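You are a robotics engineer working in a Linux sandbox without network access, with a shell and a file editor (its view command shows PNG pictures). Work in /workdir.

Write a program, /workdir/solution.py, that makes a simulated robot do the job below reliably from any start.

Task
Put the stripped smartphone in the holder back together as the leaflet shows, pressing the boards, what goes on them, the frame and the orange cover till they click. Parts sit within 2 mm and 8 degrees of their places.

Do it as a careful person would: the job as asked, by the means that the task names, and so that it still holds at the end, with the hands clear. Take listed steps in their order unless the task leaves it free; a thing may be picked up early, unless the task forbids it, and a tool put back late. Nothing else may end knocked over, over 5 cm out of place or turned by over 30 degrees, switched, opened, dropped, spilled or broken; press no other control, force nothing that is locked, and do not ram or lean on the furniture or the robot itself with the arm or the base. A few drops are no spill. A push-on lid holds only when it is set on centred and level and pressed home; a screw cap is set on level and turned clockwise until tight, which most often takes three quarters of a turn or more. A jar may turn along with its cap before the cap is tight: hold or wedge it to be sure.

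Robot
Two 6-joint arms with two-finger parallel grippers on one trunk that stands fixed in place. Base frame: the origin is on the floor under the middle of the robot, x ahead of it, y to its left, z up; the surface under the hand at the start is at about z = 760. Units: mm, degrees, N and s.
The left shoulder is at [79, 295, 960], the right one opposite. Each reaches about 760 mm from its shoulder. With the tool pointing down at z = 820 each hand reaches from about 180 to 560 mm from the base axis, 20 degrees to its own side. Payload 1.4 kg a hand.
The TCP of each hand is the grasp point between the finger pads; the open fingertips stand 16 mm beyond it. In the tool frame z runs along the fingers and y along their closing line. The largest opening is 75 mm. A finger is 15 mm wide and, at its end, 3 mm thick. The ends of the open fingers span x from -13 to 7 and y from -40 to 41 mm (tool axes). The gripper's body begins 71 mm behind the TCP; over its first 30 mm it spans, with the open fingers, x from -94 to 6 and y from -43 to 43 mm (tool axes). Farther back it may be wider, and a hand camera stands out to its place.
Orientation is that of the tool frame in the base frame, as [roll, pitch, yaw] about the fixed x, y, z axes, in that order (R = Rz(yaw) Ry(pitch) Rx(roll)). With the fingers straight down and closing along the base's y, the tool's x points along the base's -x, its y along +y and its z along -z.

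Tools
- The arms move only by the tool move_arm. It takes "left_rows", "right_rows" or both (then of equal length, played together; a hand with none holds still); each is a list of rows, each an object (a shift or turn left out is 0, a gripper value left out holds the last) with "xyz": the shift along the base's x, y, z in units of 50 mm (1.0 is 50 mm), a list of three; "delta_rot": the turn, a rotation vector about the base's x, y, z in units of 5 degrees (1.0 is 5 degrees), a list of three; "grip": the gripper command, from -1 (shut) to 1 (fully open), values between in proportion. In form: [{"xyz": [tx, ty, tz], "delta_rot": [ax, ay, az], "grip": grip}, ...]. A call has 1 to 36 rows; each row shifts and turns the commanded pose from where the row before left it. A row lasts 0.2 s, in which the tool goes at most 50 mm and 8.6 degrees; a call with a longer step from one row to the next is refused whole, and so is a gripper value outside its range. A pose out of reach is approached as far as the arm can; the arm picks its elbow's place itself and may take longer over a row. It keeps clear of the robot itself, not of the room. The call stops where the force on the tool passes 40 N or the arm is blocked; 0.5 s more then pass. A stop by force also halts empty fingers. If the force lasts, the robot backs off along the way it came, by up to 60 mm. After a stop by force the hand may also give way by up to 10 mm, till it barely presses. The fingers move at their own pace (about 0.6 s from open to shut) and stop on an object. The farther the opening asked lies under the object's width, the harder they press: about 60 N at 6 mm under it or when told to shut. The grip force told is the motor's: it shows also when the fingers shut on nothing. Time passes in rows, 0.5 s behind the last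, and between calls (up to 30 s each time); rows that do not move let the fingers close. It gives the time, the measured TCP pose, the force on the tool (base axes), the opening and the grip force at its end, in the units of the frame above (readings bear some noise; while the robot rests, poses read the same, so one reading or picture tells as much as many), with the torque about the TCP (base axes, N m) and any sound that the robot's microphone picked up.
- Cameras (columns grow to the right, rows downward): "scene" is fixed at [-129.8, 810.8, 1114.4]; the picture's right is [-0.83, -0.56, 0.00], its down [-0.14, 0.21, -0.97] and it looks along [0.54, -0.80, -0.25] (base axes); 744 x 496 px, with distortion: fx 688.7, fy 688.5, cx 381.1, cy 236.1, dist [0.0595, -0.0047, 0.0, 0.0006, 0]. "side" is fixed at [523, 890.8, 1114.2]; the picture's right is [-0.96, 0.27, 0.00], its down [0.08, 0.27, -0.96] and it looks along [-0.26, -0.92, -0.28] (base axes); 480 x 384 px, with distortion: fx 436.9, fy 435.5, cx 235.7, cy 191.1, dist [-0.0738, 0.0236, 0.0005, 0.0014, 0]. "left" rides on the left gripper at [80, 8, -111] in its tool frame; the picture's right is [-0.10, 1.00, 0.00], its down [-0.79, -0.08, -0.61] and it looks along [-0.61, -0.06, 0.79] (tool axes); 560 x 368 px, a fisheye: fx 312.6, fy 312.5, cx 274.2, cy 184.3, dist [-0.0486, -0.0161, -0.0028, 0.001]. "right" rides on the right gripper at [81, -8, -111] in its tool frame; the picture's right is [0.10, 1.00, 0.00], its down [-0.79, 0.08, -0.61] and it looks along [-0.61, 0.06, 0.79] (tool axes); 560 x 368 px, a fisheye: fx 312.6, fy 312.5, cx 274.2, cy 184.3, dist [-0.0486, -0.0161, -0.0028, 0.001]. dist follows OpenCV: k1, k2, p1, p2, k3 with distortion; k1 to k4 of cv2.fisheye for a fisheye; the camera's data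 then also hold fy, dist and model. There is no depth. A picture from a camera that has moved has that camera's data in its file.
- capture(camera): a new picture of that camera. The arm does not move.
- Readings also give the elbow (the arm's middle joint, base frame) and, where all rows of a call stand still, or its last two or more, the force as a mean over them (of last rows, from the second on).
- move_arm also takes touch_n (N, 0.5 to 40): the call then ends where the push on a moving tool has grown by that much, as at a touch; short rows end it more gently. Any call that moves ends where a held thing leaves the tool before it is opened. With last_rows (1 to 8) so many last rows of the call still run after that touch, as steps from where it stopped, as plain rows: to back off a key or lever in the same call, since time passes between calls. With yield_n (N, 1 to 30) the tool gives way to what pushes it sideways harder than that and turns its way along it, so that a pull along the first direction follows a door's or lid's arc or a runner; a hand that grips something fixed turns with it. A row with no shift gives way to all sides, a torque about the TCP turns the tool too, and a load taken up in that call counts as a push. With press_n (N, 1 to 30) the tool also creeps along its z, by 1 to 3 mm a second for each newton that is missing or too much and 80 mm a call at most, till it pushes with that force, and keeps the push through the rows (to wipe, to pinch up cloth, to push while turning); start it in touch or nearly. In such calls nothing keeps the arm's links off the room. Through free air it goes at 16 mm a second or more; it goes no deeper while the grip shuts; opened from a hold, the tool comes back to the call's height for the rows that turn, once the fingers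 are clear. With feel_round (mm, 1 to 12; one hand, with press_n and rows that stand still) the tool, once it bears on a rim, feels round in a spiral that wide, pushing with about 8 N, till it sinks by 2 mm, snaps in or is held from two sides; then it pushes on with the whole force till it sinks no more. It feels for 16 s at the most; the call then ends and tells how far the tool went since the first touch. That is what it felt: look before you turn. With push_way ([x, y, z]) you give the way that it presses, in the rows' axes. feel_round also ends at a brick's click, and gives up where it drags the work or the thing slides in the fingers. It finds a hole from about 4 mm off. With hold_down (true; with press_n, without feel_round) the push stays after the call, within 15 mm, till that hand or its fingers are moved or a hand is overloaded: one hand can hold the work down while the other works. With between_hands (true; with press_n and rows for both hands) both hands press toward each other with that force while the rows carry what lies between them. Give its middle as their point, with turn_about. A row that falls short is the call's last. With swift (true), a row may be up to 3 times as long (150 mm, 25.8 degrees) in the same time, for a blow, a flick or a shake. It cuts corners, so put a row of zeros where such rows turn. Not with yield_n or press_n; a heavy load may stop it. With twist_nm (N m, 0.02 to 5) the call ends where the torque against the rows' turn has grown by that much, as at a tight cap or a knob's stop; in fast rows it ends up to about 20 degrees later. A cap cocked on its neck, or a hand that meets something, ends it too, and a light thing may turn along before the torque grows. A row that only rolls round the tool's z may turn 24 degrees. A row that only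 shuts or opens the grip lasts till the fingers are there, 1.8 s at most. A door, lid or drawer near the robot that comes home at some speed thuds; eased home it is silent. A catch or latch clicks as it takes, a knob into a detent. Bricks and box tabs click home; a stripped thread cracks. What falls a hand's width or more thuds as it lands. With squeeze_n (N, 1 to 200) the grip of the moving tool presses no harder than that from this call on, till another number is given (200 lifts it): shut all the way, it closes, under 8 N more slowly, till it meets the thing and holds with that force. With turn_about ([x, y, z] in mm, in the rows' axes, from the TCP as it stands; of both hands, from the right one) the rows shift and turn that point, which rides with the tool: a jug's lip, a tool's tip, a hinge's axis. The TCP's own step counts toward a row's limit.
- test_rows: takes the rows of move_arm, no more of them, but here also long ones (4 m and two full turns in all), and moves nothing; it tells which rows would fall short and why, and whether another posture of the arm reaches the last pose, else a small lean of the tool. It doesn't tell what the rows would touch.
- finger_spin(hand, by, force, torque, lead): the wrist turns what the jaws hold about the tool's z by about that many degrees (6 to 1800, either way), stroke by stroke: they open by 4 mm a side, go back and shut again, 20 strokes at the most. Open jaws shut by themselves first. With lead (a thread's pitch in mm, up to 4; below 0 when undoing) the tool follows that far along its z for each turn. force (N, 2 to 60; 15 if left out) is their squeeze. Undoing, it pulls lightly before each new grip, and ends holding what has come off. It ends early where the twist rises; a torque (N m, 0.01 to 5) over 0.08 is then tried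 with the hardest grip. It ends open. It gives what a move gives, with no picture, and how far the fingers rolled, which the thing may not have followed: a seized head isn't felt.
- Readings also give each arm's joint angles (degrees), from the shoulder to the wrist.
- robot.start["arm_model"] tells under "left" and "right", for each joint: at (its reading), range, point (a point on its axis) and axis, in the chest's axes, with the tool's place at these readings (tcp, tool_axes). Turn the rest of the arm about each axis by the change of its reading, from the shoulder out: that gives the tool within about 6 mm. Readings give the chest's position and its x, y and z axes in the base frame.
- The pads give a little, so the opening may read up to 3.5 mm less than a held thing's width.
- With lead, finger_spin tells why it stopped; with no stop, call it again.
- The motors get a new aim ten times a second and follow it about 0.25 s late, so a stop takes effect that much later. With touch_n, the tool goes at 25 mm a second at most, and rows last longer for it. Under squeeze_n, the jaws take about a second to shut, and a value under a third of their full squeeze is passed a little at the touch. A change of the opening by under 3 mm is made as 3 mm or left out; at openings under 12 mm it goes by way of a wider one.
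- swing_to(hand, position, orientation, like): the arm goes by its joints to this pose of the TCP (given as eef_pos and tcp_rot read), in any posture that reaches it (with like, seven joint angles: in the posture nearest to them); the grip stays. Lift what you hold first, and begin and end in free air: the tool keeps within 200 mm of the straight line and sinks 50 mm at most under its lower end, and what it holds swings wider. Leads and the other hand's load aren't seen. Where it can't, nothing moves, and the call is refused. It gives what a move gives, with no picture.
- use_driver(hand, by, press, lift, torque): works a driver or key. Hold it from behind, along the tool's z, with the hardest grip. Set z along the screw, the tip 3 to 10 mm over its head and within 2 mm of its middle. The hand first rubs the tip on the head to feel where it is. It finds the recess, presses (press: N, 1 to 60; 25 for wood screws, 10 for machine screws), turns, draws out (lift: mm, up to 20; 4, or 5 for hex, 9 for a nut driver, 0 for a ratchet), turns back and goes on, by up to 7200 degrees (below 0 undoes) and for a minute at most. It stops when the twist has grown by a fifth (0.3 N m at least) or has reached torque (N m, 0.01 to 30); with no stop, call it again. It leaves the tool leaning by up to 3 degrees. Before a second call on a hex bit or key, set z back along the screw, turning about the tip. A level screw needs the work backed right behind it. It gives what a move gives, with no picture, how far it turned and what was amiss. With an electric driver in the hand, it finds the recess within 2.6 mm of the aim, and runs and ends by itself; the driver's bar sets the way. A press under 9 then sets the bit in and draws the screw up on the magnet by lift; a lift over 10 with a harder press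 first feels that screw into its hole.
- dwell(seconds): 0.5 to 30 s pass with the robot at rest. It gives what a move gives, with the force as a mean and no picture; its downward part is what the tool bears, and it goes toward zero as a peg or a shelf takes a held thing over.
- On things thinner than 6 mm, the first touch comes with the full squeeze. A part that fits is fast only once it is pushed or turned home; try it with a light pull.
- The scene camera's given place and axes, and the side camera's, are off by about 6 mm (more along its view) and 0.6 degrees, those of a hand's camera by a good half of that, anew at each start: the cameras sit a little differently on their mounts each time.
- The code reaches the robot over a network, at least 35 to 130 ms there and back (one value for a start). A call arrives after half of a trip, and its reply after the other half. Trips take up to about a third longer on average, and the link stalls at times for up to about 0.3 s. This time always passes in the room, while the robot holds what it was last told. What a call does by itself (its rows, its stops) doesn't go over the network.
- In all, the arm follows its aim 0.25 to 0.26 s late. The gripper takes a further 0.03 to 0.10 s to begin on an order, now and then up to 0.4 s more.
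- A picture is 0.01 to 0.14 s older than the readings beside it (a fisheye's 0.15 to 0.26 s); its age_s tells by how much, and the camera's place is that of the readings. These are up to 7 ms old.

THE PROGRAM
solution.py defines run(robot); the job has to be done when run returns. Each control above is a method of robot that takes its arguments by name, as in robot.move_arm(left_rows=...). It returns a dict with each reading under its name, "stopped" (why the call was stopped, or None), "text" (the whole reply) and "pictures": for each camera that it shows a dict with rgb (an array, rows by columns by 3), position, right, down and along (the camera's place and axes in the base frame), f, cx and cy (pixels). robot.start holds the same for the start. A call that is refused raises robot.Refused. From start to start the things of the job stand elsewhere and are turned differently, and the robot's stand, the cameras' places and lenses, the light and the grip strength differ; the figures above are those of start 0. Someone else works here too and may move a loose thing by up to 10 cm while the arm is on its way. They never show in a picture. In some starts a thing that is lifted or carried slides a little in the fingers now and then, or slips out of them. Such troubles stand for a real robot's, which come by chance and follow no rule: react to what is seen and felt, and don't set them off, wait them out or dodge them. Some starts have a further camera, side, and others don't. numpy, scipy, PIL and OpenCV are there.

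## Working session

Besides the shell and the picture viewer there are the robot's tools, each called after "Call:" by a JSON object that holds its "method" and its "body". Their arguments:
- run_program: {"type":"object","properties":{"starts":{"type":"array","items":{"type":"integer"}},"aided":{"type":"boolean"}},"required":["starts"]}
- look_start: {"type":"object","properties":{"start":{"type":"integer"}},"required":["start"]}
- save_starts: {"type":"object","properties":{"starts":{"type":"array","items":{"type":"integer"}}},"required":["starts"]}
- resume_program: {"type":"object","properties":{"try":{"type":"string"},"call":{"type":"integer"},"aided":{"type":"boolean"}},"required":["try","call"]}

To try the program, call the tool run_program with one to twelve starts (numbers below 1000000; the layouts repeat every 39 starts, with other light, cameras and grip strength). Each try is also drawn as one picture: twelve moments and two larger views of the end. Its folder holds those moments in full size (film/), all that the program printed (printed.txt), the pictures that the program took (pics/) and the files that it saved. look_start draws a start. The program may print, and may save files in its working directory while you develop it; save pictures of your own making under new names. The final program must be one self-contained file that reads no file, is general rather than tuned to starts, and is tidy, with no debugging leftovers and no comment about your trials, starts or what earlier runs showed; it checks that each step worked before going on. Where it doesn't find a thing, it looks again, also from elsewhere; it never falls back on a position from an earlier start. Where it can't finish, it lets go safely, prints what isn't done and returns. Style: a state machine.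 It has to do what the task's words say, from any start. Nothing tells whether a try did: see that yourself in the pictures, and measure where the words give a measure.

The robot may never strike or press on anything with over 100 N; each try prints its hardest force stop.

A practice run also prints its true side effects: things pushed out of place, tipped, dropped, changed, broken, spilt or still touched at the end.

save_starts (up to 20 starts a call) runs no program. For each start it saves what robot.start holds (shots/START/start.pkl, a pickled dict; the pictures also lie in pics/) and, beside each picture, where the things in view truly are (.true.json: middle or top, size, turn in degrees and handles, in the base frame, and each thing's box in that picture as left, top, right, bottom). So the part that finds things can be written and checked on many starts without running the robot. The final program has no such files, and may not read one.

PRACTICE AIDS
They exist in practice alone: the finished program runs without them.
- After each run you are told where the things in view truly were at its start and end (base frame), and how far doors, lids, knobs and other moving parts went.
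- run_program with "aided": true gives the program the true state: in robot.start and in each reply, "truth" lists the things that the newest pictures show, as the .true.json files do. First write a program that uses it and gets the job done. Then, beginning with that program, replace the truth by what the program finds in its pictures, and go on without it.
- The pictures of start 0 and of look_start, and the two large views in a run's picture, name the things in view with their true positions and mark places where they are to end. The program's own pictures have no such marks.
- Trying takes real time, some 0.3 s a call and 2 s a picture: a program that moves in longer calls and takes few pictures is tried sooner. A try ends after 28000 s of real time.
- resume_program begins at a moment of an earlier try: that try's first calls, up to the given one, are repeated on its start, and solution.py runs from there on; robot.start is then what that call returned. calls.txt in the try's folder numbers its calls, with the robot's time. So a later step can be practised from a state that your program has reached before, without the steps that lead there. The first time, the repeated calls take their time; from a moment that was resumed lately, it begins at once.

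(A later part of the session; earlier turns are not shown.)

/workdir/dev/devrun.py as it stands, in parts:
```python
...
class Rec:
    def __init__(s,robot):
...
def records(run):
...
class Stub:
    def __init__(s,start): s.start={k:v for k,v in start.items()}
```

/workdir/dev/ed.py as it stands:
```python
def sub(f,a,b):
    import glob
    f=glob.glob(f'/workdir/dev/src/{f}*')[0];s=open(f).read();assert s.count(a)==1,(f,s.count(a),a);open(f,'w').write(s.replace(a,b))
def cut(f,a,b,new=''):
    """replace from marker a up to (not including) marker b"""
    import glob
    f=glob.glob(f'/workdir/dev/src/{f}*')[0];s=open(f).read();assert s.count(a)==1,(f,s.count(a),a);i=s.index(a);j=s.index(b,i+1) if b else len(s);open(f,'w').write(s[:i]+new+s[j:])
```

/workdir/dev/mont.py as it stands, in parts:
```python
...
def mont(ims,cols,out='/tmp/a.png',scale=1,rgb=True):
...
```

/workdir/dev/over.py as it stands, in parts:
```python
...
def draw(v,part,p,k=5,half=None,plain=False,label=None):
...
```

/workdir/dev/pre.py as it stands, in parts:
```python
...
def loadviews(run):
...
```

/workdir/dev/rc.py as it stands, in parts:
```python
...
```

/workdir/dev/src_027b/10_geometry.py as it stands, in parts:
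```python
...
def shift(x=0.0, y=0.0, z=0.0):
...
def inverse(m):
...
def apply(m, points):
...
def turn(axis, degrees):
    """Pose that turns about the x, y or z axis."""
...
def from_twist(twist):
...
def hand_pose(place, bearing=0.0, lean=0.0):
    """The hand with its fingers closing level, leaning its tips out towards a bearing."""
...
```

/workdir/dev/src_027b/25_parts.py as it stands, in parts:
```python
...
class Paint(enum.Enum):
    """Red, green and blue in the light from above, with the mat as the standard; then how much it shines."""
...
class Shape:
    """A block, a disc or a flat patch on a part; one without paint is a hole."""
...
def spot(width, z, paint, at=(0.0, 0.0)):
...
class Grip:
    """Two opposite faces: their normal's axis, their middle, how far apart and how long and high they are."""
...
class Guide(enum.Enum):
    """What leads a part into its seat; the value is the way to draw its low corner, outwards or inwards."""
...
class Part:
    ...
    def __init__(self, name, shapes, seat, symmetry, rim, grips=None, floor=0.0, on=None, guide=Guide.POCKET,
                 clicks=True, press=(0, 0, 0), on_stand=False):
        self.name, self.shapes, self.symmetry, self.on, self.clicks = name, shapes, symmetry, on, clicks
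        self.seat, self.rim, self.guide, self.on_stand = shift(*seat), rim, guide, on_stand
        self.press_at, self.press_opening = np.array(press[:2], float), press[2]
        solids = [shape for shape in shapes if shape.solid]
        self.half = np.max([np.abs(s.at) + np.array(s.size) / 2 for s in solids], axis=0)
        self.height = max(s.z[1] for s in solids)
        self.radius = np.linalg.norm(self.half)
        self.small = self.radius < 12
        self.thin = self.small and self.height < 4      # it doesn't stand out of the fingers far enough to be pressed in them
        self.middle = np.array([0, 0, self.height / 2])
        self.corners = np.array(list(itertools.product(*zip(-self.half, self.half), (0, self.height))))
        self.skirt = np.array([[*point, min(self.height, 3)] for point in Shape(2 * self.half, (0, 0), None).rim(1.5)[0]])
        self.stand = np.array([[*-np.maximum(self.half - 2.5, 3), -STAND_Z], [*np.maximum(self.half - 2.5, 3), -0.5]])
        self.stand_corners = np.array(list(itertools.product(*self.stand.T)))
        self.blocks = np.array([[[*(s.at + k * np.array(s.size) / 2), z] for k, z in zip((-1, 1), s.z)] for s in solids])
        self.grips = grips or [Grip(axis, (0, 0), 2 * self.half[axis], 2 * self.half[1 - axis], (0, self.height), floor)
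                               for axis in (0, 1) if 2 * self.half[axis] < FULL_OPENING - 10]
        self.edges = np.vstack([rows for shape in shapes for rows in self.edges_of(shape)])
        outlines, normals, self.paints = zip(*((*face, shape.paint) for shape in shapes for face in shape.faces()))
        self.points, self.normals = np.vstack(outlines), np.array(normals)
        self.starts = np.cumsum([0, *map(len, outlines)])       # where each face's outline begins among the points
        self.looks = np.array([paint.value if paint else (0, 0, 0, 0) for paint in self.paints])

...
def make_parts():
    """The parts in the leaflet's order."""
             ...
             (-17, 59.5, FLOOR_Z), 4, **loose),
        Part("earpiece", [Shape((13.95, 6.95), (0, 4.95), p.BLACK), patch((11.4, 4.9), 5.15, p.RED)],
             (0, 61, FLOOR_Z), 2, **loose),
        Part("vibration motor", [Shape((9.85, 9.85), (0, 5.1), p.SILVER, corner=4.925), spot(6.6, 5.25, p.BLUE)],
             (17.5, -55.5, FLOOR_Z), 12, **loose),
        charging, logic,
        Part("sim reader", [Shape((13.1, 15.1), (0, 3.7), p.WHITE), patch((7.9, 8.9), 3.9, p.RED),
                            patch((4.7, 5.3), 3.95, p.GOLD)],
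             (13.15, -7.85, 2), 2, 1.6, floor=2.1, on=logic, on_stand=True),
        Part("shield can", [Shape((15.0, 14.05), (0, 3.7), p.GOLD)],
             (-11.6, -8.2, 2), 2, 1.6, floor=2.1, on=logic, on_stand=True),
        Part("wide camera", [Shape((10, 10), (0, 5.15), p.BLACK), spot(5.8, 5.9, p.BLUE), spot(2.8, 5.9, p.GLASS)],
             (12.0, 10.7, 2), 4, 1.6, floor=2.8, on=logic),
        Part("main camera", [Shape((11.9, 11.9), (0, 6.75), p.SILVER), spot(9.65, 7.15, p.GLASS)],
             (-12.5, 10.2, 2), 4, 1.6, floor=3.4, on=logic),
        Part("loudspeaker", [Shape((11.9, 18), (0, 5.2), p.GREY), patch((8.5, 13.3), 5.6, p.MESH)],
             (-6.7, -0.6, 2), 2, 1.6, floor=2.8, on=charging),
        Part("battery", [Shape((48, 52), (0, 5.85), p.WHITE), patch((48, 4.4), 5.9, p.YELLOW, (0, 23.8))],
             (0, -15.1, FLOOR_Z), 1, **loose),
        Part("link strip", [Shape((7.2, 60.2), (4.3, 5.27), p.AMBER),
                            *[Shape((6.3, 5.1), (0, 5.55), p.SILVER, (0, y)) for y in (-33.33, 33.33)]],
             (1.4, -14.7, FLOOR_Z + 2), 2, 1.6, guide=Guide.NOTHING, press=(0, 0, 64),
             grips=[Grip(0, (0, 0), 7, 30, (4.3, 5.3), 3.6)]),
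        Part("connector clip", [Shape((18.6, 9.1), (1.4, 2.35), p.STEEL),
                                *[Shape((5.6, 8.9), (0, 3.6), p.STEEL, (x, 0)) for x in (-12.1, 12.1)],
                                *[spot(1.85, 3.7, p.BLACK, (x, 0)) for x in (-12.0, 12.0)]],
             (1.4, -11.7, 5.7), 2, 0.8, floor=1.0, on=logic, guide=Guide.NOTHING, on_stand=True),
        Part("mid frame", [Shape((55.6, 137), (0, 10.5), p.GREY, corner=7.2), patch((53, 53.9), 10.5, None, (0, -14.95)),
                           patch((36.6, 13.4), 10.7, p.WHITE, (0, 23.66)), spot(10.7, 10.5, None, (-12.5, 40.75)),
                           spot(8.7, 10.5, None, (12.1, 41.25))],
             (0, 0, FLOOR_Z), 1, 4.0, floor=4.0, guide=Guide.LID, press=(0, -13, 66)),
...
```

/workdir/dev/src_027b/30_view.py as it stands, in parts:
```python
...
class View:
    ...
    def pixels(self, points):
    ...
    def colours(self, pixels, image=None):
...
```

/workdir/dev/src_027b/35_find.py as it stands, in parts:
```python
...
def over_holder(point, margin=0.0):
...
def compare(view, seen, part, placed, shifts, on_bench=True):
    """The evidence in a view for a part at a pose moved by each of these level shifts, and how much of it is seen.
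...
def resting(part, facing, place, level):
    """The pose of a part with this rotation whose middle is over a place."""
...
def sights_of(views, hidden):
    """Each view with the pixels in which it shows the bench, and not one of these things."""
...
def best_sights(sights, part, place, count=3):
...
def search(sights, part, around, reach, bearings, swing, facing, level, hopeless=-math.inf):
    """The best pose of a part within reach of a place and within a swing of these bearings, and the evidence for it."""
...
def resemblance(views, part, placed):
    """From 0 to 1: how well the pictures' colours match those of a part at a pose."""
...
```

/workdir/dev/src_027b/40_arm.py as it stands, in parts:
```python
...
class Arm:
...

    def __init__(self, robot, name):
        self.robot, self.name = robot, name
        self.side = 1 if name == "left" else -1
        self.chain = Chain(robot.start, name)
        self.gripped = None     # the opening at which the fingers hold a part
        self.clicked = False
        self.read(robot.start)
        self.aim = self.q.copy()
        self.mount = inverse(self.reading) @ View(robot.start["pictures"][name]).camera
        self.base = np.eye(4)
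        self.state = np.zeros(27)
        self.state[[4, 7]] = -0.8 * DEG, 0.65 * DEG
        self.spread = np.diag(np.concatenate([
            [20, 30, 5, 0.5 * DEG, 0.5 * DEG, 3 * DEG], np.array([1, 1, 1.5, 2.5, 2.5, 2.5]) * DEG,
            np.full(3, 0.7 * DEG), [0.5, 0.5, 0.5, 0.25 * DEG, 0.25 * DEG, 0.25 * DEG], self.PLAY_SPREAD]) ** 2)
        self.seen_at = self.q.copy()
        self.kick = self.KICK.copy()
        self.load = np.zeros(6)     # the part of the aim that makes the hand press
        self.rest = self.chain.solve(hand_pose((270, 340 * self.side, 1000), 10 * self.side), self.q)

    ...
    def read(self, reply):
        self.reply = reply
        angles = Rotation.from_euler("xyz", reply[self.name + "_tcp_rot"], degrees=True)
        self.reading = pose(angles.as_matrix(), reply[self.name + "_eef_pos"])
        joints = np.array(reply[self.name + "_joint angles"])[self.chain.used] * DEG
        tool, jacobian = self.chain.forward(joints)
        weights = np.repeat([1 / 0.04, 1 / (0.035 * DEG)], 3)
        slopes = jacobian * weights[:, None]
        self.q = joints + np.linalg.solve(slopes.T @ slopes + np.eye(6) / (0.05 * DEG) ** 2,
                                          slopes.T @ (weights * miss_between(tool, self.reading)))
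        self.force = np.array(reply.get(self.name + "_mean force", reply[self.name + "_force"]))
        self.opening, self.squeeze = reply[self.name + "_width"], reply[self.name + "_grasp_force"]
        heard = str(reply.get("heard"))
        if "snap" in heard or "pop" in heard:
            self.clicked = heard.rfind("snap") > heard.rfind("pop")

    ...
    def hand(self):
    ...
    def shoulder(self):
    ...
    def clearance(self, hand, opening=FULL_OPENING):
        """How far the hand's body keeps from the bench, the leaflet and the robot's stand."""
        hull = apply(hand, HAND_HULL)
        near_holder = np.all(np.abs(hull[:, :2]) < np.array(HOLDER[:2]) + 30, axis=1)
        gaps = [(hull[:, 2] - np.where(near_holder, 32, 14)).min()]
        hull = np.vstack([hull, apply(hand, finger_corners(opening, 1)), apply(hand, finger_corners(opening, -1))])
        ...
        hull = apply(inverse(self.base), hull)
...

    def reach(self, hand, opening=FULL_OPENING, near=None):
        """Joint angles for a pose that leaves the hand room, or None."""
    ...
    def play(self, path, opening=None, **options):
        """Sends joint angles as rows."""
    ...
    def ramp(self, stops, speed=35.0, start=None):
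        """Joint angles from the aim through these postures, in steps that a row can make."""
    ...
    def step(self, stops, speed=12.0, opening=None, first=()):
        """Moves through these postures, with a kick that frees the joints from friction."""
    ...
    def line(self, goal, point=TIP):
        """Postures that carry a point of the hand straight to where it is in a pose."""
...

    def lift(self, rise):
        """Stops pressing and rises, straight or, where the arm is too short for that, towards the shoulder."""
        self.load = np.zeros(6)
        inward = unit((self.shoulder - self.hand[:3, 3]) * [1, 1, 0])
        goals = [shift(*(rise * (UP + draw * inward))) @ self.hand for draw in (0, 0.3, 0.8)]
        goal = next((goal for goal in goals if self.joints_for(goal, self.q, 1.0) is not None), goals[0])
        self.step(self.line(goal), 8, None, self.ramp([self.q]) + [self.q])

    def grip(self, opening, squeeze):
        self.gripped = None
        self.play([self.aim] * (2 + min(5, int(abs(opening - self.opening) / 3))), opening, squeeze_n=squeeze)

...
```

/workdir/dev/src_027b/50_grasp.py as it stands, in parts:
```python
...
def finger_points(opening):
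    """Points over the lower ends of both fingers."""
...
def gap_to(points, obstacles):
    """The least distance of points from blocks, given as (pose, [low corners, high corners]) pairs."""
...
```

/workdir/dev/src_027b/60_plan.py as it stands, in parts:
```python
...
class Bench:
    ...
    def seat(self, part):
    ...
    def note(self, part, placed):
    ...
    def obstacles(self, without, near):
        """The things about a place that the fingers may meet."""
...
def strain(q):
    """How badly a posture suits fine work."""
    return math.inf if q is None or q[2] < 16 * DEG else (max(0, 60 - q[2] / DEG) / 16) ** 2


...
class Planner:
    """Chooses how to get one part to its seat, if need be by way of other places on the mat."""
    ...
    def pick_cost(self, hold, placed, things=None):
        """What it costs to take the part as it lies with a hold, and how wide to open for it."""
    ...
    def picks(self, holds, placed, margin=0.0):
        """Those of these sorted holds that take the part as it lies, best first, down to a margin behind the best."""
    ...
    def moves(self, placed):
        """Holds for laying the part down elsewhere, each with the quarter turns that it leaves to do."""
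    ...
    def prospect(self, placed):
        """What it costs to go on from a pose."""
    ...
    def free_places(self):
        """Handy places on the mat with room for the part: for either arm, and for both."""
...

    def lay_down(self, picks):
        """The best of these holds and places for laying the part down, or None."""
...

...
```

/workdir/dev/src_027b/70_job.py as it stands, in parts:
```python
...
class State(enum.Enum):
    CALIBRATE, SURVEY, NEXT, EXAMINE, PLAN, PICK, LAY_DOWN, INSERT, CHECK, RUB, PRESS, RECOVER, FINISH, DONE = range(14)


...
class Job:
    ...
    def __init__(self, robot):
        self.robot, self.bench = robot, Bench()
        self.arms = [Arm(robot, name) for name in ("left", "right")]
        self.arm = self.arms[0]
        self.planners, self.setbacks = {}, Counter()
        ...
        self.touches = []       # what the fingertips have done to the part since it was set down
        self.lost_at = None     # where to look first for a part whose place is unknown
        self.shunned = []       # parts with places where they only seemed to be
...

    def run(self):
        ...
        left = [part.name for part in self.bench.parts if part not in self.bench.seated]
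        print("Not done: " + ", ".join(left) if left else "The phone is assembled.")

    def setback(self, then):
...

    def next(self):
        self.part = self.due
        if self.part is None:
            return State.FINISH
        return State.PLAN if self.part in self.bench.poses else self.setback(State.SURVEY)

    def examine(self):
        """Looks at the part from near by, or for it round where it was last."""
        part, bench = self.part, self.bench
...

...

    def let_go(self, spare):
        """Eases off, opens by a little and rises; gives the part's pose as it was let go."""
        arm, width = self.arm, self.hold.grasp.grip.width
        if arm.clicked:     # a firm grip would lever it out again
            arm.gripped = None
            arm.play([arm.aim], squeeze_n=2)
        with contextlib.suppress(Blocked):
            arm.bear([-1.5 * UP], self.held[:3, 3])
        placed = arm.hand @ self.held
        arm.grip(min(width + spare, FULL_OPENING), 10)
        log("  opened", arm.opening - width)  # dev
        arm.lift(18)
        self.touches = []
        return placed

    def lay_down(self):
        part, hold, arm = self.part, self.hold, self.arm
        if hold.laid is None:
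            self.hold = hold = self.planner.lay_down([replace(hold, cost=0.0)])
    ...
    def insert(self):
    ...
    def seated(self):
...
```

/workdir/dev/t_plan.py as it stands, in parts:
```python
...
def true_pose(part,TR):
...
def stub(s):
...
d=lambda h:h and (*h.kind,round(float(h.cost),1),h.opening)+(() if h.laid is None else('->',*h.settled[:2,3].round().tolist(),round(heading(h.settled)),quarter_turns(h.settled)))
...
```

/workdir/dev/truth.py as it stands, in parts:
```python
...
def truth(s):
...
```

```bash
cd /workdir/runs; grep -h "held share" 027*/log.txt | python3 -c "
import sys,re,numpy as np
R=[]
for l in sys.stdin:
    v=[float(x) for x in re.findall(r'-?\d+\.\d*',l)];R.append(v)
R=np.array(R);print(len(R));a=np.abs(R[:,2:]);print(np.percentile(a,[50,90,99,100],axis=0).round(2))
print(np.percentile(R[:,0],[1,5,25,50]))"; grep -h -A2 "== INSERT" 027*/log.txt | grep "held" | awk '{gsub(/\[|\]/," "); if ($6^2+$7^2+$8^2>1.2) print}' | head -30
```

```text
580
[[0.04 0.07 0.19 0.19 0.16 0.09]
 [0.19 0.54 1.32 0.92 0.99 0.34]
 [0.91 1.87 2.46 2.25 2.02 0.92]
 [3.52 2.84 3.99 4.56 2.94 1.62]]
[0.22 0.34 0.57 0.69]
  held share 0.76 like 0.32   0.16 -0.9   0.69 -0.1  -0.26 -0.36 
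  held share 0.79 like 0.20  -0.    0.91  0.96  0.58 -0.09  0.11 
  held share 0.79 like 0.22   0.11  0.68  0.96  0.81 -0.07  0.02 
```

```bash
cd /workdir/dev; cat > /tmp/e1.py <<'E'
import sys;sys.path.insert(0,'/workdir/dev')
from ed import *
# sounds
sub('40','''    def __init__(self, robot, name):
        self.robot, self.name = robot, name
''','''    def __init__(self, robot, name, sounds):
        self.robot, self.name, self.sounds = robot, name, sounds
''')
sub('40','''        if "snap" in heard or "pop" in heard:
''','''        self.sounds.update(snap=heard.count("snap"), pop=heard.count("pop"))
        if "snap" in heard or "pop" in heard:
''')
sub('40','''    def lift(self, rise):
        """Stops pressing and rises, straight or, where the arm is too short for that, towards the shoulder."""
        self.load = np.zeros(6)
''','''    def ease(self):
        """Stops pressing and stays where it is."""
        self.load = np.zeros(6)
        for speed in (14, 4):       # the joints come back a little as the arm unbends
            self.play(self.ramp([self.q], speed))

    def lift(self, rise):
        """Stops pressing and rises, straight or, where the arm is too short for that, towards the shoulder."""
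        self.load = np.zeros(6)
''')
cut('70','    def let_go(self','    def lay_down(self','''    def let_go(self, spare):
        """Eases off, opens by a little and rises; gives the part's pose as it was let go."""
        arm, width = self.arm, self.hold.grasp.grip.width
        arm.gripped = None
        if arm.clicked:     # a firm grip would lever it out again
            arm.play([arm.aim], squeeze_n=2)
        arm.ease()
        placed, before = arm.hand @ self.held, arm.hand
        for _ in range(3):      # a smaller change of the opening would go by way of a wider one
            arm.grip(min(max(width + spare, arm.opening + 3.5), FULL_OPENING), 10)
            log("  opened", arm.opening - width, arm.squeeze, arm.hand[:3, 3] - before[:3, 3], dict(self.sounds))  # dev
            if arm.squeeze < 6 and arm.opening > width + 1:
                break
        arm.lift(18)
        self.touches = []
        return placed

''')
sub('70','''        self.arms = [Arm(robot, name) for name in ("left", "right")]
''','''        self.sounds = Counter()
        self.arms = [Arm(robot, name, self.sounds) for name in ("left", "right")]
''')
sub('70','''        self.lost_at = None ''','''        self.snapped = set()        # the parts that have been heard to click
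        self.suspects = None        # those of them still to be pressed again, after one was heard to come out
        self.unexplained = 0        # clicks that stayed missing even so
        self.lost_at = None ''')
sub('70','''        print("Not done: " + ", ".join(left) if left else "The phone is assembled.")
''','''        left += ["a part that came unclicked"] * (self.unexplained > 0)
        print("Not done: " + ", ".join(left) if left else "The phone is assembled.")
''')
sub('70','''    def next(self):
        self.part = self.due
''','''    def next(self):
        fast = [part for part in self.bench.seated if part.clicks]
        if len(fast) > self.sounds["snap"] - self.sounds["pop"] + self.unexplained:
            return State.REVIEW
        self.part, self.suspects = self.due, None
''')
sub('70','''    def examine(self):
''','''    def review(self):
        """Takes up again, nearest first, the parts that may have been heard to come out."""
        bench = self.bench
        if self.suspects is None:
            fast = [part for part in bench.seated if part.clicks]
            here = apply(self.arm.hand, TIP)
            self.suspects = fast[-1:] if fast[-1].guide is Guide.LID else \\
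                sorted(fast, key=lambda part: np.linalg.norm((bench.seat(part)[:3, 3] - here)[:2]) + part.radius)
        if not self.suspects:
            self.unexplained += 1
            return State.NEXT
        self.part, self.touches, self.arm.clicked = self.suspects.pop(0), [], False
        bench.seated.remove(self.part)
        return State.CHECK

    def examine(self):
''')
sub('70','CHECK, RUB, PRESS, RECOVER, FINISH, DONE = range(14)','CHECK, RUB, PRESS, REVIEW, RECOVER, FINISH, DONE = range(15)')
E
python /tmp/e1.py; grep -n "Arm(" *.py | head; python - <<'E'
import sys;sys.path.insert(0,'/workdir/dev')
import devrun
ks=set()
for n,kw,r in devrun.records('027_start137'):
    if n=='capture': ks|=set(r)
print(ks)
E
grep -A22 "INSERT mid frame t 1261" /workdir/runs/027_start137/log.txt | tail -8 | cut -c1-200; python rc.py 027_start137 1352 1400 | cut -c1-200
```

```text
an16.py:3:    R=list(devrun.records(run));a=Arm(devrun.Stub(R[0][2]),nm);c=a.reading.copy();qc=a.q.copy();D=[]
fba.py:19:    a=S.Arm(type('R',(),{'start':start}),h);return a.mount
fba.py:31:        a=S.Arm(type('R',(),{'start':st}),h);v=S.View(st['pictures'][h]);v.opening=a.opening;m=a.mount
gba.py:26:        a=S.Arm(devrun.Stub(st),h);V=[v for v in VV if v.tag[0]==h and hasattr(v,'hand')]
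guard.py:5:a=S.Arm(Rb,'left')
t_mat.py:9:        a=S.Arm(type('R',(),dict(start=st)),h);V[h].hide_hand(a.mount,75,10)
t_plan.py:9:    arms=[Arm(devrun.Stub(st),n) for n in('left','right')]
t_seat.py:5:    arms=[Arm(devrun.Stub(st),n) for n in('left','right')]
{'pictures', 'taken', 'text', 'stopped'}
  held share 0.70 like 0.44 [-0.06  0.02 -0.01  0.27  0.28  0.01]
  landed 9 [-0.01 -0.49  5.81] -> [-0.27 -0.62 -0.02] yaw -0.1
  slid 0 [-0.04  0.51  7.17] [7.17 0.6 ]
  held share 0.69 like 0.45 [ 0.01  0.01  0.03  0.15 -0.01  0.08]
  landed 5 [0.04 0.06 5.58] -> [ 2.55 -1.72  2.31] yaw -0.1
  landed 2 [-1.3   0.68  5.03] -> [ 0.63 -0.16  3.25] yaw -0.0
  dragged 0 [0.17 2.39]
  dragged 1 [1.09 1.47 3.55]
977 1352.7 l 2 g None sq None [509.2  42.6 805.3] F [-3.3  2.4  3.5] w 54.7 43.3  
978 1353.7 l 2 g None sq None [509.1  42.2 805.8] F [-0.8  2.5  3. ] w 54.7 43.5  
979 1354.8 l 2 g None sq None [509.   41.9 805.9] F [-3.6  2.9  3.5] w 54.7 43.3  
980 1355.8 l 2 g None sq None [508.9  41.7 806. ] F [-1.6  3.1  2.3] w 54.7 43.6  
981 1356.9 l 2 g None sq None [509.8  43.4 805.4] F [-4.   1.5  1.8] w 54.7 43.3  
982 cap | 983 1358.9 l 6 g None sq None [508.3  45.4 813.8] F [ 2.7 -1.5 -1.2] w 54.7 43.3  
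984 1360.2 l 3 g None sq None [512.1  42.5 813.1] F [-3.   0.8  0.2] w 54.7 43.4  
985 1361.5 l 3 g None sq None [511.6  40.  814.8] F [-4.9  1.8 -0.4] w 54.7 43.0  
986 cap | 987 1363.2 l 3 g None sq None [511.2  39.  810.1] F [ 1.2 -0.5 -0.2] w 54.7 43.3  
988 1364.5 l 3 g None sq None [509.4  39.3 809.4] F [ 1.8 -0.7  0.2] w 54.7 43.8  
989 1365.8 l 3 g None sq None [508.2  40.1 808.1] F [ 0.9 -0.1 -0.7] w 54.7 42.9  
990 1367.1 l 3 g None sq None [508.3  38.9 811. ] F [-2.3 -0.2  0.2] w 54.7 43.4  
991 1368.4 l 3 g None sq None [510.7  38.1 811.6] F [ 1.3  0.  -0.3] w 54.7 43.5  
992 1369.7 l 3 g None sq None [510.5  38.4 810.3] F [-0.8  0.3 -0.2] w 54.7 43.1  
993 1370.9 l 3 g None sq None [509.   38.9 810.5] F [-4.3  0.   0. ] w 54.7 43.2  
994 1372.2 l 3 g None sq None [511.2  38.3 811. ] F [ 2.4 -0.5 -0.2] w 54.7 43.2  
995 1373.4 l 3 g None sq None [509.8  38.4 810.6] F [ 0.5  0.2 -0.8] w 54.7 43.0  
996 1375.3 l 6 g None sq None [509.7  38.4 804.8] F [1.9 0.4 1.3] w 54.7 43.0  
997 cap | 998 1376.6 l 2 g None sq None [509.8  39.8 803.5] F [ 3.5 -0.8  3.8] w 54.7 43.2  
999 1377.6 l 2 g None sq None [511.2  41.3 803.5] F [-1.6 -0.5  2.7] w 54.7 42.9  
1000 1378.7 l 2 g None sq None [511.7  41.4 803.5] F [-1.4  0.3  3.1] w 54.7 43.0  
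1001 1379.8 l 2 g None sq None [516.9  41.8 804.1] F [-1.1 -0.5  2.8] w 54.7 42.9  
1002 1381.6 l 6 g None sq None [513.1  40.4 810.5] F [-0.8 -0.2  0.7] w 54.7 43.4  
1003 1383.3 l 5 g None sq None [518.3  44.5 814.3] F [-4.5  1.  -0.6] w 54.7 43.2  
1004 1384.6 l 3 g None sq None [517.2  43.3 814.2] F [-2.   0.7 -0.6] w 54.7 42.6  
1005 cap | 1006 1386.3 l 3 g None sq None [517.7  42.9 815.9] F [ 6.3 -1.9 -0.5] w 54.7 42.7  
1007 1387.7 l 3 g None sq None [517.5  45.6 811.8] F [-6.1  0.8  1. ] w 54.7 43.9  
1008 1388.9 l 3 g None sq None [517.9  45.3 812.3] F [-2.5 -0.3  0.4] w 54.7 43.7  
1009 1390.2 l 3 g None sq None [518.9  44.7 812.6] F [ 0.9 -0.2 -0.6] w 54.7 43.3  
1010 1391.5 l 3 g None sq None [517.6  44.6 812. ] F [-2.6 -1.   0.7] w 54.7 42.8  
1011 1393.3 l 6 g None sq None [519.5  42.7 808.7] F [ 0.4 -0.5  2.2] w 54.7 43.2  
1012 cap | 1013 1395.2 l 5 g None sq None [519.1  42.6 811.2] F [ 2.  -0.3 -0.6] w 54.7 43.2  
1014 1396.5 l 3 g None sq None [516.8  45.2 810.6] F [-0.4  0.3 -0.3] w 54.7 43.1  
1015 1397.8 l 3 g None sq None [516.4  45.2 811.5] F [-3.3  2.  -0.4] w 54.7 43.1  
1016 1399.7 l 5 g None sq None [518.4  45.1 809.7] F [ 3.5 -0.8 -0.8] w 54.7 43.2  
1017 cap | 
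```

```bash
cd /workdir/dev; grep -A40 "INSERT mid frame t 1261" /workdir/runs/027_start137/log.txt | tail -18 | cut -c1-200; python rc.py 027_start137 1399 1425 | cut -c1-260; ./lg 027_start155 "EXAMINE earp" 34 | cut -c1-160
```

```text
  cornered [1. 1.] [2.19 0.91 1.24] yaw -0.1
  level [-0.04  0.42  1.02 -0.43 -0.28  0.48]
  pressed [ 0.1 -1.2 22.1] True [-4.33  5.24 -7.12]
  opened 4.4
TROUBLE the left hand met something stopped in row 5 (left hand): the held thing left the tool; the commanded pose is now the measured one
== RECOVER mid frame t 1418.8 cpu 119
== EXAMINE mid frame t 1420.7 cpu 119
  not here [-0.68 -1.18  0.  ] None
== NEXT mid frame t 1433.8 cpu 132
== SURVEY mid frame t 1433.8 cpu 132
  found rear cover 1.51 0.0 [  43.2  -312.      0.      0.      0.     -2.68]
  found mid frame 0.00 0.0 [-4.   -7.6   0.    0.    0.   -8.68]
== NEXT mid frame t 1482.3 cpu 151
== PLAN mid frame t 1482.3 cpu 151
== EXAMINE mid frame t 1482.3 cpu 151
  (bench share 0.45 157.36 call 1071 )
  not here [-4.   -7.6   5.25] None
== NEXT mid frame t 1511.5 cpu 163
1016 1399.7 l 5 g None sq None [518.4  45.1 809.7] F [ 3.5 -0.8 -0.8] w 54.7 43.2  
1017 cap | 1018 1401.1 l 2 g None sq None [517.4  45.3 808.7] F [-0.9 -0.3  1.8] w 54.7 43.3  
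1019 1402.1 l 2 g None sq None [515.7  44.4 808.4] F [ 0.4 -0.9  2.6] w 54.7 43.3  
1020 1403.2 l 2 g None sq None [513.8  44.  808.6] F [1.9 0.5 3. ] w 54.7 43.1  
1021 1404.3 l 2 g None sq None [511.8  42.5 808.7] F [-0.2  2.   2. ] w 54.7 43.4  
1022 1405.4 l 2 g None sq None [511.8  42.1 808.8] F [0.1 1.5 2.3] w 54.7 43.1  
1023 1406.5 l 2 g None sq None [511.7  40.2 808.5] F [0.6 1.3 1.2] w 54.7 43.5  
1024 1407.5 l 2 g None sq None [511.7  40.6 808.2] F [-1.7  1.2  2.2] w 54.7 42.7  
1025 cap | 1026 1409.0 l 3 g None sq None [509.9  40.4 805.2] F [5.2 1.  5.5] w 54.7 43.2  
1027 1410.3 l 3 g None sq None [513.9  44.2 801.9] F [ 0.1 -0.8  4.9] w 54.7 43.2  
1028 cap | 1029 1412.4 l 6 g None sq None [509.7  47.1 795.6] F [ 0.1 -1.2 22.1] w 54.7 43.4  snap
1030 1414.2 l 1 g None sq 2 [513.5  42.6 799.5] F [ 3.4 -0.9 -0.6] w 55.7 5.1 stopped in row 1 (left hand): the arm was blocked (hand on something outside); the commanded pose is now the measured one 
1031 1415.3 l 2 g None sq None [513.4  42.6 798.6] F [-3.   0.1  3. ] w 55.7 5.0  
1032 1416.8 l 2 g 58.1 sq 10 [512.6  44.8 797.1] F [-0.2 -0.1  2.7] w 60.0 1.6  
1033 1418.8 l 8 g None sq None [513.1  47.6 805. ] F [ 0.   0.2 -0.1] w 57.0 0.0 stopped in row 5 (left hand): the held thing left the tool; the commanded pose is now the measured one 
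1034 1420.7 l 6 g None sq None [511.2  48.4 818.4] F [ 0.   0.  -0.6] w 57.0 0.0  
== EXAMINE earpiece t 196.0
 not here [-208.56 -145.72 -2.52] None
== SURVEY earpiece t 207.2
 found rear cover 1.68 0.0 [-95.2 -266.8 0. 0. 0. -158.69]
 found battery 1.64 0.0 [-166. -84. 0. 0. 0. 102.68]
 found mid frame 1.46 0.0 [-64.4 292. 0. 0. 0. -86.02]
 found link strip 1.06 0.0 [-101.44 107.96 0. 0. 0. 158.69]
 found charging board 0.87 6.8 [30.23 -134.75 6.8 0. 0. 0. ]
 found logic board 0.70 6.8 [15.2 134.8 6.8 0. 0. 1.34]
 found sim reader 1.34 6.8 [-150. 14.72 6.8 0. 0. 0. ]
 found connector clip 1.16 6.8 [-97.36 -75.21 6.8 0. 0. 0. ]
 found loudspeaker 0.93 0.0 [33.26 -324. 0. 0. 0. 76.61]
 found shield can 0.90 6.8 [-149.85 134.7 6.8 0. 0. 0. ]
 found wide camera 0.62 0.0 [-162.83 -131.83 0. 0. 0. 23.3 ]
 found vibration motor 0.57 0.0 [-145.01 77.18 0. 0. 0. -13.4 ]
 found main camera 0.55 0.0 [-68. -20.4 0. 0. 0. 46.6]
 found earpiece 0.13 -6.0 [-208.28 -145.68 -1.05 150.37 98.96 0. ]
== PLAN earpiece t 241.7
== EXAMINE earpiece t 241.7
 examined 0.47 -6.0 [-208.23 -145.45 -1.03 -151.14 -97.78 0. ]
== PLAN earpiece t 271.4
 hold ('right', 1, 180, -18) 34.6 (0, 0) [-170. -20. 4.95 180.01 -0. -0. ]
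== PICK earpiece t 271.4
 spot 0.59 [0.08 -0.5 0. -0. -0. -1.34]
 near share 0.48 like 0.14 [0.08 -0.3 0. -0. 0. -0.6 ]
 near share 0.48 like 0.09 [-0.55 0.71 -0. 0. -0. -1.91]
 at grasp 2 [0.36 1.11 0.4 -0.36 0.4 2.26] [33.44 28.59 119.71 34.55 88.2 -27.36]
 held share 0.25 like 0.52 [0.01 0. -0.56 -0. -0.05 -0. ]
 shut -0.95 out 4.7 3.0
== LAY_DOWN earpiece t 291.4
 opened 10.05
== PLAN earpiece t 307.6
== EXAMINE earpiece t 307.6
 examined 0.63 0.0 [-169.85 -21.57 4.96 180.01 -0.24 -0. ]
```

```bash
cd /workdir/dev; sed -i 's/Arm(devrun.Stub(st),n)/Arm(devrun.Stub(st),n,Counter())/' t_plan.py t_seat.py; grep -E "hold|examined" /workdir/runs/027_start155/log.txt | sed -n 5,14p | cut -c1-150;  grep -E "hold|examined" /workdir/runs/027_start130/log.txt | sed -n 8,14p | cut -c1-150; python t_plan.py 38
```

```text
  examined 0.63 0.0 [-169.85  -21.57    4.96  180.01   -0.24   -0.  ]
  hold ('right', 0, 90, -14) 25.2 (0, 0) [-171.24  -17.86    3.48   87.76   23.51   23.51]
  examined 0.65 0.0 [-171.91  -14.63    3.47   87.76   23.51   23.51]
  hold ('right', 0, 90, -9) 17.1 (0, 0) [-167.53  -20.      3.48   69.29  -69.29  -69.29]
  examined 0.52 0.0 [-168.82  -23.15    3.47   70.28  -67.71  -67.71]
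  hold ('left', 0, 90, -9) 17.1 (0, 0) [-167.53  -20.      3.48   69.29  -69.29  -69.29]
  examined 0.52 0.0 [-167.32  -20.55    3.48   69.31  -69.25  -69.25]
  hold ('left', 0, 90, -9) 17.1 (0, 0) [-167.53  -20.      3.48   69.29  -69.29  -69.29]
  examined 0.53 0.0 [-169.77  -19.01    3.48   69.23  -69.37  -69.38]
  hold ('left', 0, 90, -9) 17.1 (0, 0) [-167.53  -20.      3.48   69.29  -69.29  -69.29]
  examined 0.59 6.8 [-146.05   21.95   13.35   -5.05   89.9     5.05]
  hold ('left', 1, 0, 9) 13.5 (0, 0) [-110.92 -141.6     6.55  -46.73   80.93   46.73]
  examined 0.52 0.0 [-112.87 -135.32    6.56 -110.97  -28.8  -110.96]
  hold ('left', 1, 0, -9) 13.5 (0, 0) [-148.15 -100.      6.55    0.    -90.01    0.  ]
  examined 0.49 0.0 [-151.57  -98.46    6.55   -0.53   90.01    0.53]
  hold ('left', 1, 0, 9) 13.5 (0, 0) [-110.92 -141.6     6.55  -46.73   80.93   46.73]
  examined 0.35 0.0 [-110.67 -142.67    6.56  -47.29   80.71   47.29]
start 38 (525, 125)
  earpiece           56 ('right', 1, 180, -18, 34.6, np.float64(16.95), '->', -170.0, -20.0, 0, 2) ('right', 0, 90, -14, 25.2, np.float64(23.95), '->', -171.0, -18.0, 30, 1) ('right', 0, 90, -9, 17.1, np.float64(23.95), '->', -168.0, -20.0, -90, 1) ('left', 0, 90, -9, 17.1, np.float64(23.95), '->', -168.0, -20.0, -90, 1) ('left', 0, 90, -9, 17.1, np.float64(23.95), '->', -168.0, -20.0, -90, 1) 13.4
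  link strip         28 ('right', 0, 90, 3, 3.2, 17) 0.8
  time 35
```

```bash
cd /workdir/dev; cat > /tmp/d1.py <<'E'
import sys;sys.path.insert(0,'/workdir/dev')
from t_plan import *
arms,b=stub(38);p=b.parts[2]
pl=Planner(b,arms,p)
placed=from_twist(np.array([-167.53,-20,3.48,69.29*DEG,-69.29*DEG,-69.29*DEG]));b.note(p,placed);print(placed)
mv=pl.moves(placed)
for h,left in mv:
    if left==0 and h.arm is arms[0]: print(h.kind,h.grasp.lean,np.round(h.grasp.laying),round(h.cost,1),[pl.pick_cost(replace(h,arm=a),placed) for a in arms], h.grasp.hand[:3,3])
found=pl.picks([h for h,l in mv if l==0],placed,4);print([d(f) for f in found])
print(pl.free_places())
print(d(pl.lay_down(found)))
for f in found[:1]:
  for place in pl.free_places():
    for bearing in range(0,360,30):
        laid,settled=(resting(p,hand_pose((0,0,0),bearing,lean)@inverse(f.grasp.hand),place,0.0) for lean in f.grasp.laying)
        hand=laid@f.grasp.hand;q=f.arm.reach(hand,24)
        if q is not None: print(place,bearing,strain(q),gap_to(apply(hand,finger_points(24)),b.obstacles(p,place)),f.arm.reach(shift(z=HOVER)@hand,24) is None, pl.prospect(settled))
E
python /tmp/d1.py
```

```text
[[  -0.     -0.     -1.   -167.53]
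 [  -1.     -0.      0.    -20.  ]
 [  -0.      1.     -0.      3.48]
 [   0.      0.      0.      1.  ]]
('left', 0, -90, 6) 57.0 [40. 57.] 1.6 [(inf, 0), (inf, 0)] [-0.   14.33 12.38]
('left', 0, 90, -5) -50.0 [-33. -50.] 2.1 [(0.0, np.float64(23.95)), (0.0, np.float64(23.95))] [ 0.   14.18 13.2 ]
[('left', 0, 90, -5, 2.1, np.float64(23.95)), ('right', 0, 90, -5, 2.1, np.float64(23.95))]
[array([-170.,  -20.,    3.]), array([-110.,    0.,    3.]), array([-90., 180.,   3.]), array([-170.,   60.,    3.]), array([-110., -120.,    3.]), array([ -70., -160.,    3.])]
None
```

```bash
cd /workdir/dev; cat > /tmp/e2.py <<'E'
import sys;sys.path.insert(0,'/workdir/dev')
from ed import *
sub('40','np.where(near_holder, 32, 14)','np.where(near_holder, 32, 11)')
sub('40','''        self.step(self.line(goal), 8, None, self.ramp([self.q]) + [self.q])
''','''        try:
            self.step(self.line(goal), 8, None, self.ramp([self.q]) + [self.q])
        except Blocked:
            self.step(self.line(goal), 4)
''')
sub('25','Shape((10, 10), (0, 5.15), p.BLACK), spot(5.8, 5.9, p.BLUE), spot(2.8, 5.9, p.GLASS)','Shape((10, 10), (0, 5.85), p.BLACK), spot(5.8, 6.5, p.BLUE), spot(2.8, 6.5, p.GLASS)')
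sub('25','grips=[Grip(0, (0, 0), 7, 30, (4.3, 5.3), 3.6)])','thin=True, grips=[Grip(0, (0, 0), 7, 30, (4.3, 5.3), 2.7)])')
sub('25','clicks=True, press=(0, 0, 0), on_stand=False):','clicks=True, press=(0, 0, 0), on_stand=False, thin=False):')
sub('25','''        self.thin = self.small and self.height < 4      # it doesn't stand out of the fingers far enough to be pressed in them
''','''        self.thin = thin        # it doesn't stand out of the fingers far enough to be pressed home in them
''')
sub('25','(13.15, -7.85, 2), 2, 1.6, floor=2.1, on=logic, on_stand=True)','(13.15, -7.85, 2), 2, 1.6, floor=2.1, on=logic, on_stand=True, thin=True)')
sub('25','(-11.6, -8.2, 2), 2, 1.6, floor=2.1, on=logic, on_stand=True)','(-11.6, -8.2, 2), 2, 1.6, floor=2.1, on=logic, on_stand=True, thin=True)')
sub('60','''    return math.inf if q is None or q[2] < 16 * DEG else (max(0, 60 - q[2] / DEG) / 16) ** 2
''','''    if q is None or q[2] < 16 * DEG:
        return math.inf
    return (max(0, 60 - q[2] / DEG) / 16) ** 2 + (max(0, abs(q[4] / DEG - 90) - 60) / 8) ** 2
''')
E
python /tmp/e2.py; cat > /tmp/d2.py <<'E'
import sys;sys.path.insert(0,'/workdir/dev')
from pre import *
import glob,collections
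PP={p.name:p for p in make_parts()};R=collections.defaultdict(list)
for run in sorted(glob.glob('/workdir/runs/027_*')):
    run=run.split('/')[-1]
    for v in loadviews(run):
        p=PP.get(v.tag[1])
        if p and p.small and not p.on_stand and v.held is None and hasattr(v,'part') and v.part[2,2]>.99 and not over_holder(v.part[:3,3]):
            up=v.part;dn=up@shift(*p.middle)@turn('x',180)@shift(*-p.middle)
            a,b=(resemblance([v],p,q) for q in(up,dn))
            z=np.zeros((1,2));seen=v.free&v.bench
            c,e=(compare(v,seen,p,q,z) for q in(up,dn))
            R[p.name].append((round(a-b,2),round(float(c[0][0]-e[0][0]),2),run[-3:],v.n))
for n,r in R.items():
    r.sort(key=lambda x:x[1]);print(n,len(r),'like',np.percentile([x[0] for x in r],[10,50,90]),'ev',np.percentile([x[1] for x in r],[10,50,90]),[tuple(map(str,x)) for x in r[:7]])
E
python /tmp/d2.py
```

```text
headphone module 27 like [0.04 0.12 0.28] ev [0.15 0.26 0.31] [('0.04', '-0.14', '141', '34'), ('0.04', '-0.06', '141', '43'), ('0.19', '0.14', '129', '33'), ('0.18', '0.16', '129', '38'), ('0.12', '0.16', '130', '32'), ('0.11', '0.17', '130', '39'), ('0.05', '0.19', '146', '185')]
selfie camera 28 like [0.03 0.08 0.15] ev [0.1  0.22 0.3 ] [('0.02', '0.07', '137', '78'), ('0.02', '0.08', '137', '71'), ('0.03', '0.08', '143', '75'), ('0.12', '0.11', '155', '82'), ('0.04', '0.12', '129', '86'), ('0.14', '0.14', '155', '93'), ('0.1', '0.16', '143', '72')]
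earpiece 30 like [0.01 0.07 0.24] ev [0.13 0.46 0.79] [('-0.08', '-0.2', '135', '268'), ('0.0', '0.09', '131', '176'), ('0.02', '0.11', '137', '123'), ('0.03', '0.13', '137', '138'), ('0.0', '0.14', '131', '174'), ('0.01', '0.18', '146', '287'), ('0.06', '0.22', '137', '130')]
vibration motor 47 like [-0.03  0.13  0.43] ev [0.04 0.39 0.65] [('-0.14', '-0.2', '141', '495'), ('-0.13', '-0.18', '141', '487'), ('-0.11', '-0.17', '141', '479'), ('-0.1', '-0.15', '141', '463'), ('-0.1', '-0.13', '141', '471'), ('0.02', '0.15', '141', '483'), ('0.07', '0.26', '129', '219')]
wide camera 46 like [-0.07  0.05  0.15] ev [-0.24  0.1   0.2 ] [('-0.25', '-0.37', '146', '765'), ('-0.07', '-0.3', '146', '778'), ('-0.06', '-0.29', '146', '771'), ('-0.07', '-0.28', '146', '782'), ('-0.14', '-0.25', '146', '763'), ('-0.13', '-0.23', '146', '761'), ('0.04', '0.01', '129', '1249')]
main camera 19 like [0.05 0.13 0.34] ev [0.22 0.38 0.49] [('0.05', '0.15', '141', '925'), ('0.11', '0.21', '132', '1137'), ('0.13', '0.22', '132', '1147'), ('0.14', '0.23', '141', '920'), ('0.06', '0.34', '131', '536'), ('0.25', '0.34', '137', '513'), ('0.05', '0.35', '143', '641')]
loudspeaker 18 like [0.04 0.16 0.32] ev [-0.08  0.09  0.32] [('-0.04', '-0.15', '137', '574'), ('0.05', '-0.08', '137', '557'), ('0.04', '-0.08', '137', '564'), ('0.05', '-0.07', '137', '578'), ('0.04', '-0.01', '131', '599'), ('0.06', '-0.01', '131', '603'), ('0.14', '0.03', '141', '974')]
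```

```bash
cd /workdir/dev; cat > /tmp/d3.py <<'E'
import sys;sys.path.insert(0,'/workdir/dev')
from over import *
PP={p.name:p for p in make_parts()};ims=[]
for run,ns,nm in (('137',(557,574),'loudspeaker'),('131',(599,),'loudspeaker'),('141',(974,),'loudspeaker'),('143',None,'loudspeaker'),('117',None,'loudspeaker'),('129',(1249,),'wide camera'),('146',(765,),'wide camera'),('141',(34,),'headphone module'),('141',(495,),'vibration motor')):
    V=[v for v in loadviews('027_start'+run) if v.tag[1]==nm and hasattr(v,'part') and (ns is None or v.n in ns)][:len(ns or [0])]
    for v in V:
        p=PP[nm];ims.append(draw(v,p,v.part,5,30,plain=True,label=f'{run} {v.n}'))
        if nm=='loudspeaker':
            pts=apply(v.part,[[0,0,5.6],[2,3,5.6],[-2,-3,5.6],[5.2,0,5.2],[-5.2,0,5.2],[0,8,5.2],[0,-8,5.2]]);c=v.colours(v.pixels(pts)[None],v.shades)[0];print(run,v.n,c[:3].mean(0),np.median(c[3:],0))
mont(ims,6)
E
python /tmp/d3.py
```

```text
137 557 [0.53 0.55 0.52] [0.4  0.42 0.41]
137 574 [0.46 0.47 0.47] [0.45 0.48 0.48]
131 599 [0.51 0.48 0.43] [0.35 0.39 0.4 ]
141 974 [0.65 0.64 0.59] [0.43 0.45 0.47]
143 679 [0.67 0.61 0.55] [0.44 0.45 0.45]
117 600 [1.28 1.15 1.01] [0.58 0.56 0.54]
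```

View /tmp/a.png

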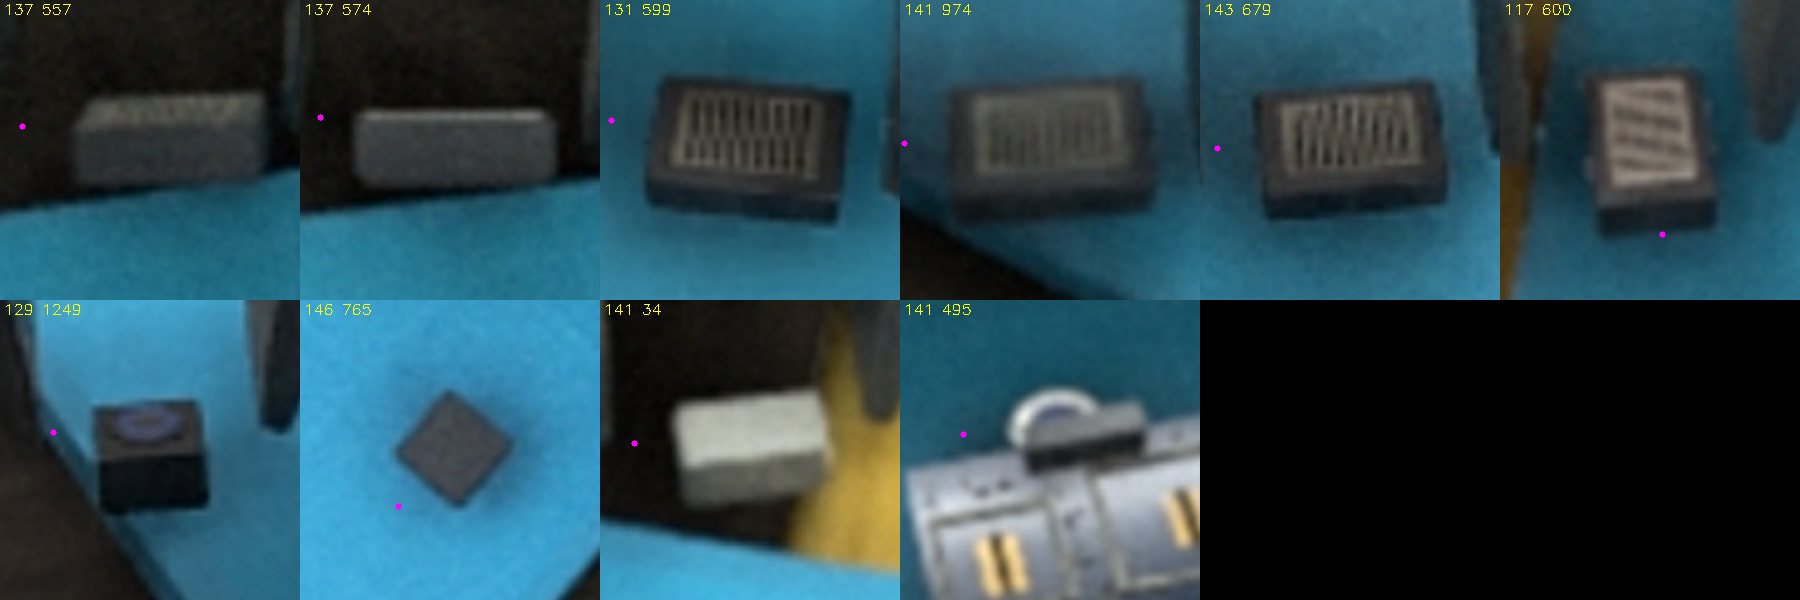

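```bash
cd /workdir/dev; cat > /tmp/d4.py <<'E'
import sys;sys.path.insert(0,'/workdir/dev')
from t_plan import *
import glob
p=make_parts()[10];D=[]
for run in sorted(glob.glob('/workdir/runs/027_*')):
    s=int(run.split('start')[-1]);run=run.split('/')[-1];V=loadviews(run)
    q,tilt=true_pose(p,truth(s))
    if tilt>2: continue
    ss=best_sights(sights_of(V[:12],[HOLDER_CORNERS]),p,q[:3,3],2)
    if ss:
        f=search(ss,p,q[:2,3],3,[0],3,q,q[2,3])
        if f.score>.3: D+=[(v,seen,f.pose,0) for v,seen in ss]
    D+=[(v,v.free&v.bench,v.part,1) for v in V if v.tag[1]==p.name and v.held is None and hasattr(v,'part') and v.part[2,2]>.99 and not over_holder(v.part[:3,3])]
L=p.looks.copy();z=np.zeros((1,2));near=np.array([d[3] for d in D])>0;print(len(D),near.sum())
for body in ((.62,.64,.67,0),(.54,.55,.57,0),(.48,.5,.51,0)):
  for mesh in ((.84,.8,.73,.2),(.84,.8,.73,1),(.74,.71,.65,.3),(.74,.71,.65,1),(.66,.63,.58,1)):
    p.looks=np.array([mesh if x is Paint.MESH else body for x in p.paints]);r=[]
    for v,seen,up,_ in D:
        dn=up@shift(*p.middle)@turn('x',180)@shift(*-p.middle);r.append([float(compare(v,seen,p,q,z)[0][0]) for q in(up,dn)])
    r=np.array(r);g=r[:,0]-r[:,1];print(body,mesh,'far',np.percentile(r[~near,0],[10,50]),np.percentile(g[~near],[0,10,50]),'near',np.percentile(r[near,0],[10,50]),np.percentile(g[near],[0,10,50]))
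E
python /tmp/d4.py
```

```text
35 13
(0.62, 0.64, 0.67, 0) (0.84, 0.8, 0.73, 0.2) far [0.63 1.01] [0.08 0.11 0.2 ] near [0.65 0.92] [-0.01 -0.    0.1 ]
(0.62, 0.64, 0.67, 0) (0.84, 0.8, 0.73, 1) far [0.43 0.79] [-0.13 -0.08 -0.03] near [0.57 0.74] [-0.17 -0.13 -0.07]
(0.62, 0.64, 0.67, 0) (0.74, 0.71, 0.65, 0.3) far [0.54 0.92] [0.09 0.1  0.14] near [0.73 0.95] [0.06 0.08 0.14]
(0.62, 0.64, 0.67, 0) (0.74, 0.71, 0.65, 1) far [0.4  0.75] [-0.11 -0.09 -0.03] near [0.63 0.76] [-0.14 -0.11 -0.02]
(0.62, 0.64, 0.67, 0) (0.66, 0.63, 0.58, 1) far [0.37 0.72] [-0.14 -0.11 -0.07] near [0.65 0.77] [-0.13 -0.12  0.  ]
(0.54, 0.55, 0.57, 0) (0.84, 0.8, 0.73, 0.2) far [0.58 0.99] [0.08 0.15 0.28] near [0.76 0.98] [-0.12 -0.09  0.08]
(0.54, 0.55, 0.57, 0) (0.84, 0.8, 0.73, 1) far [0.39 0.77] [-0.09 -0.06  0.05] near [0.66 0.81] [-0.2 -0.2 -0.1]
(0.54, 0.55, 0.57, 0) (0.74, 0.71, 0.65, 0.3) far [0.52 0.92] [0.1  0.14 0.22] near [0.81 1.02] [-0.03 -0.01  0.11]
(0.54, 0.55, 0.57, 0) (0.74, 0.71, 0.65, 1) far [0.38 0.75] [-0.07 -0.04  0.04] near [0.7  0.84] [-0.15 -0.15 -0.08]
(0.54, 0.55, 0.57, 0) (0.66, 0.63, 0.58, 1) far [0.38 0.71] [-0.08 -0.04  0.  ] near [0.71 0.83] [-0.14 -0.1  -0.06]
(0.48, 0.5, 0.51, 0) (0.84, 0.8, 0.73, 0.2) far [0.54 0.97] [0.11 0.22 0.38] near [0.81 1.02] [-0.17 -0.12  0.1 ]
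(0.48, 0.5, 0.51, 0) (0.84, 0.8, 0.73, 1) far [0.36 0.75] [-0.04 -0.01  0.15] near [0.71 0.84] [-0.26 -0.23 -0.09]
(0.48, 0.5, 0.51, 0) (0.74, 0.71, 0.65, 0.3) far [0.52 0.89] [0.12 0.2  0.32] near [0.85 1.05] [-0.08 -0.04  0.13]
(0.48, 0.5, 0.51, 0) (0.74, 0.71, 0.65, 1) far [0.37 0.73] [-0.02  0.    0.13] near [0.72 0.86] [-0.2  -0.18 -0.06]
(0.48, 0.5, 0.51, 0) (0.66, 0.63, 0.58, 1) far [0.37 0.69] [-0.02 -0.01  0.1 ] near [0.77 0.85] [-0.15 -0.14 -0.05]
```

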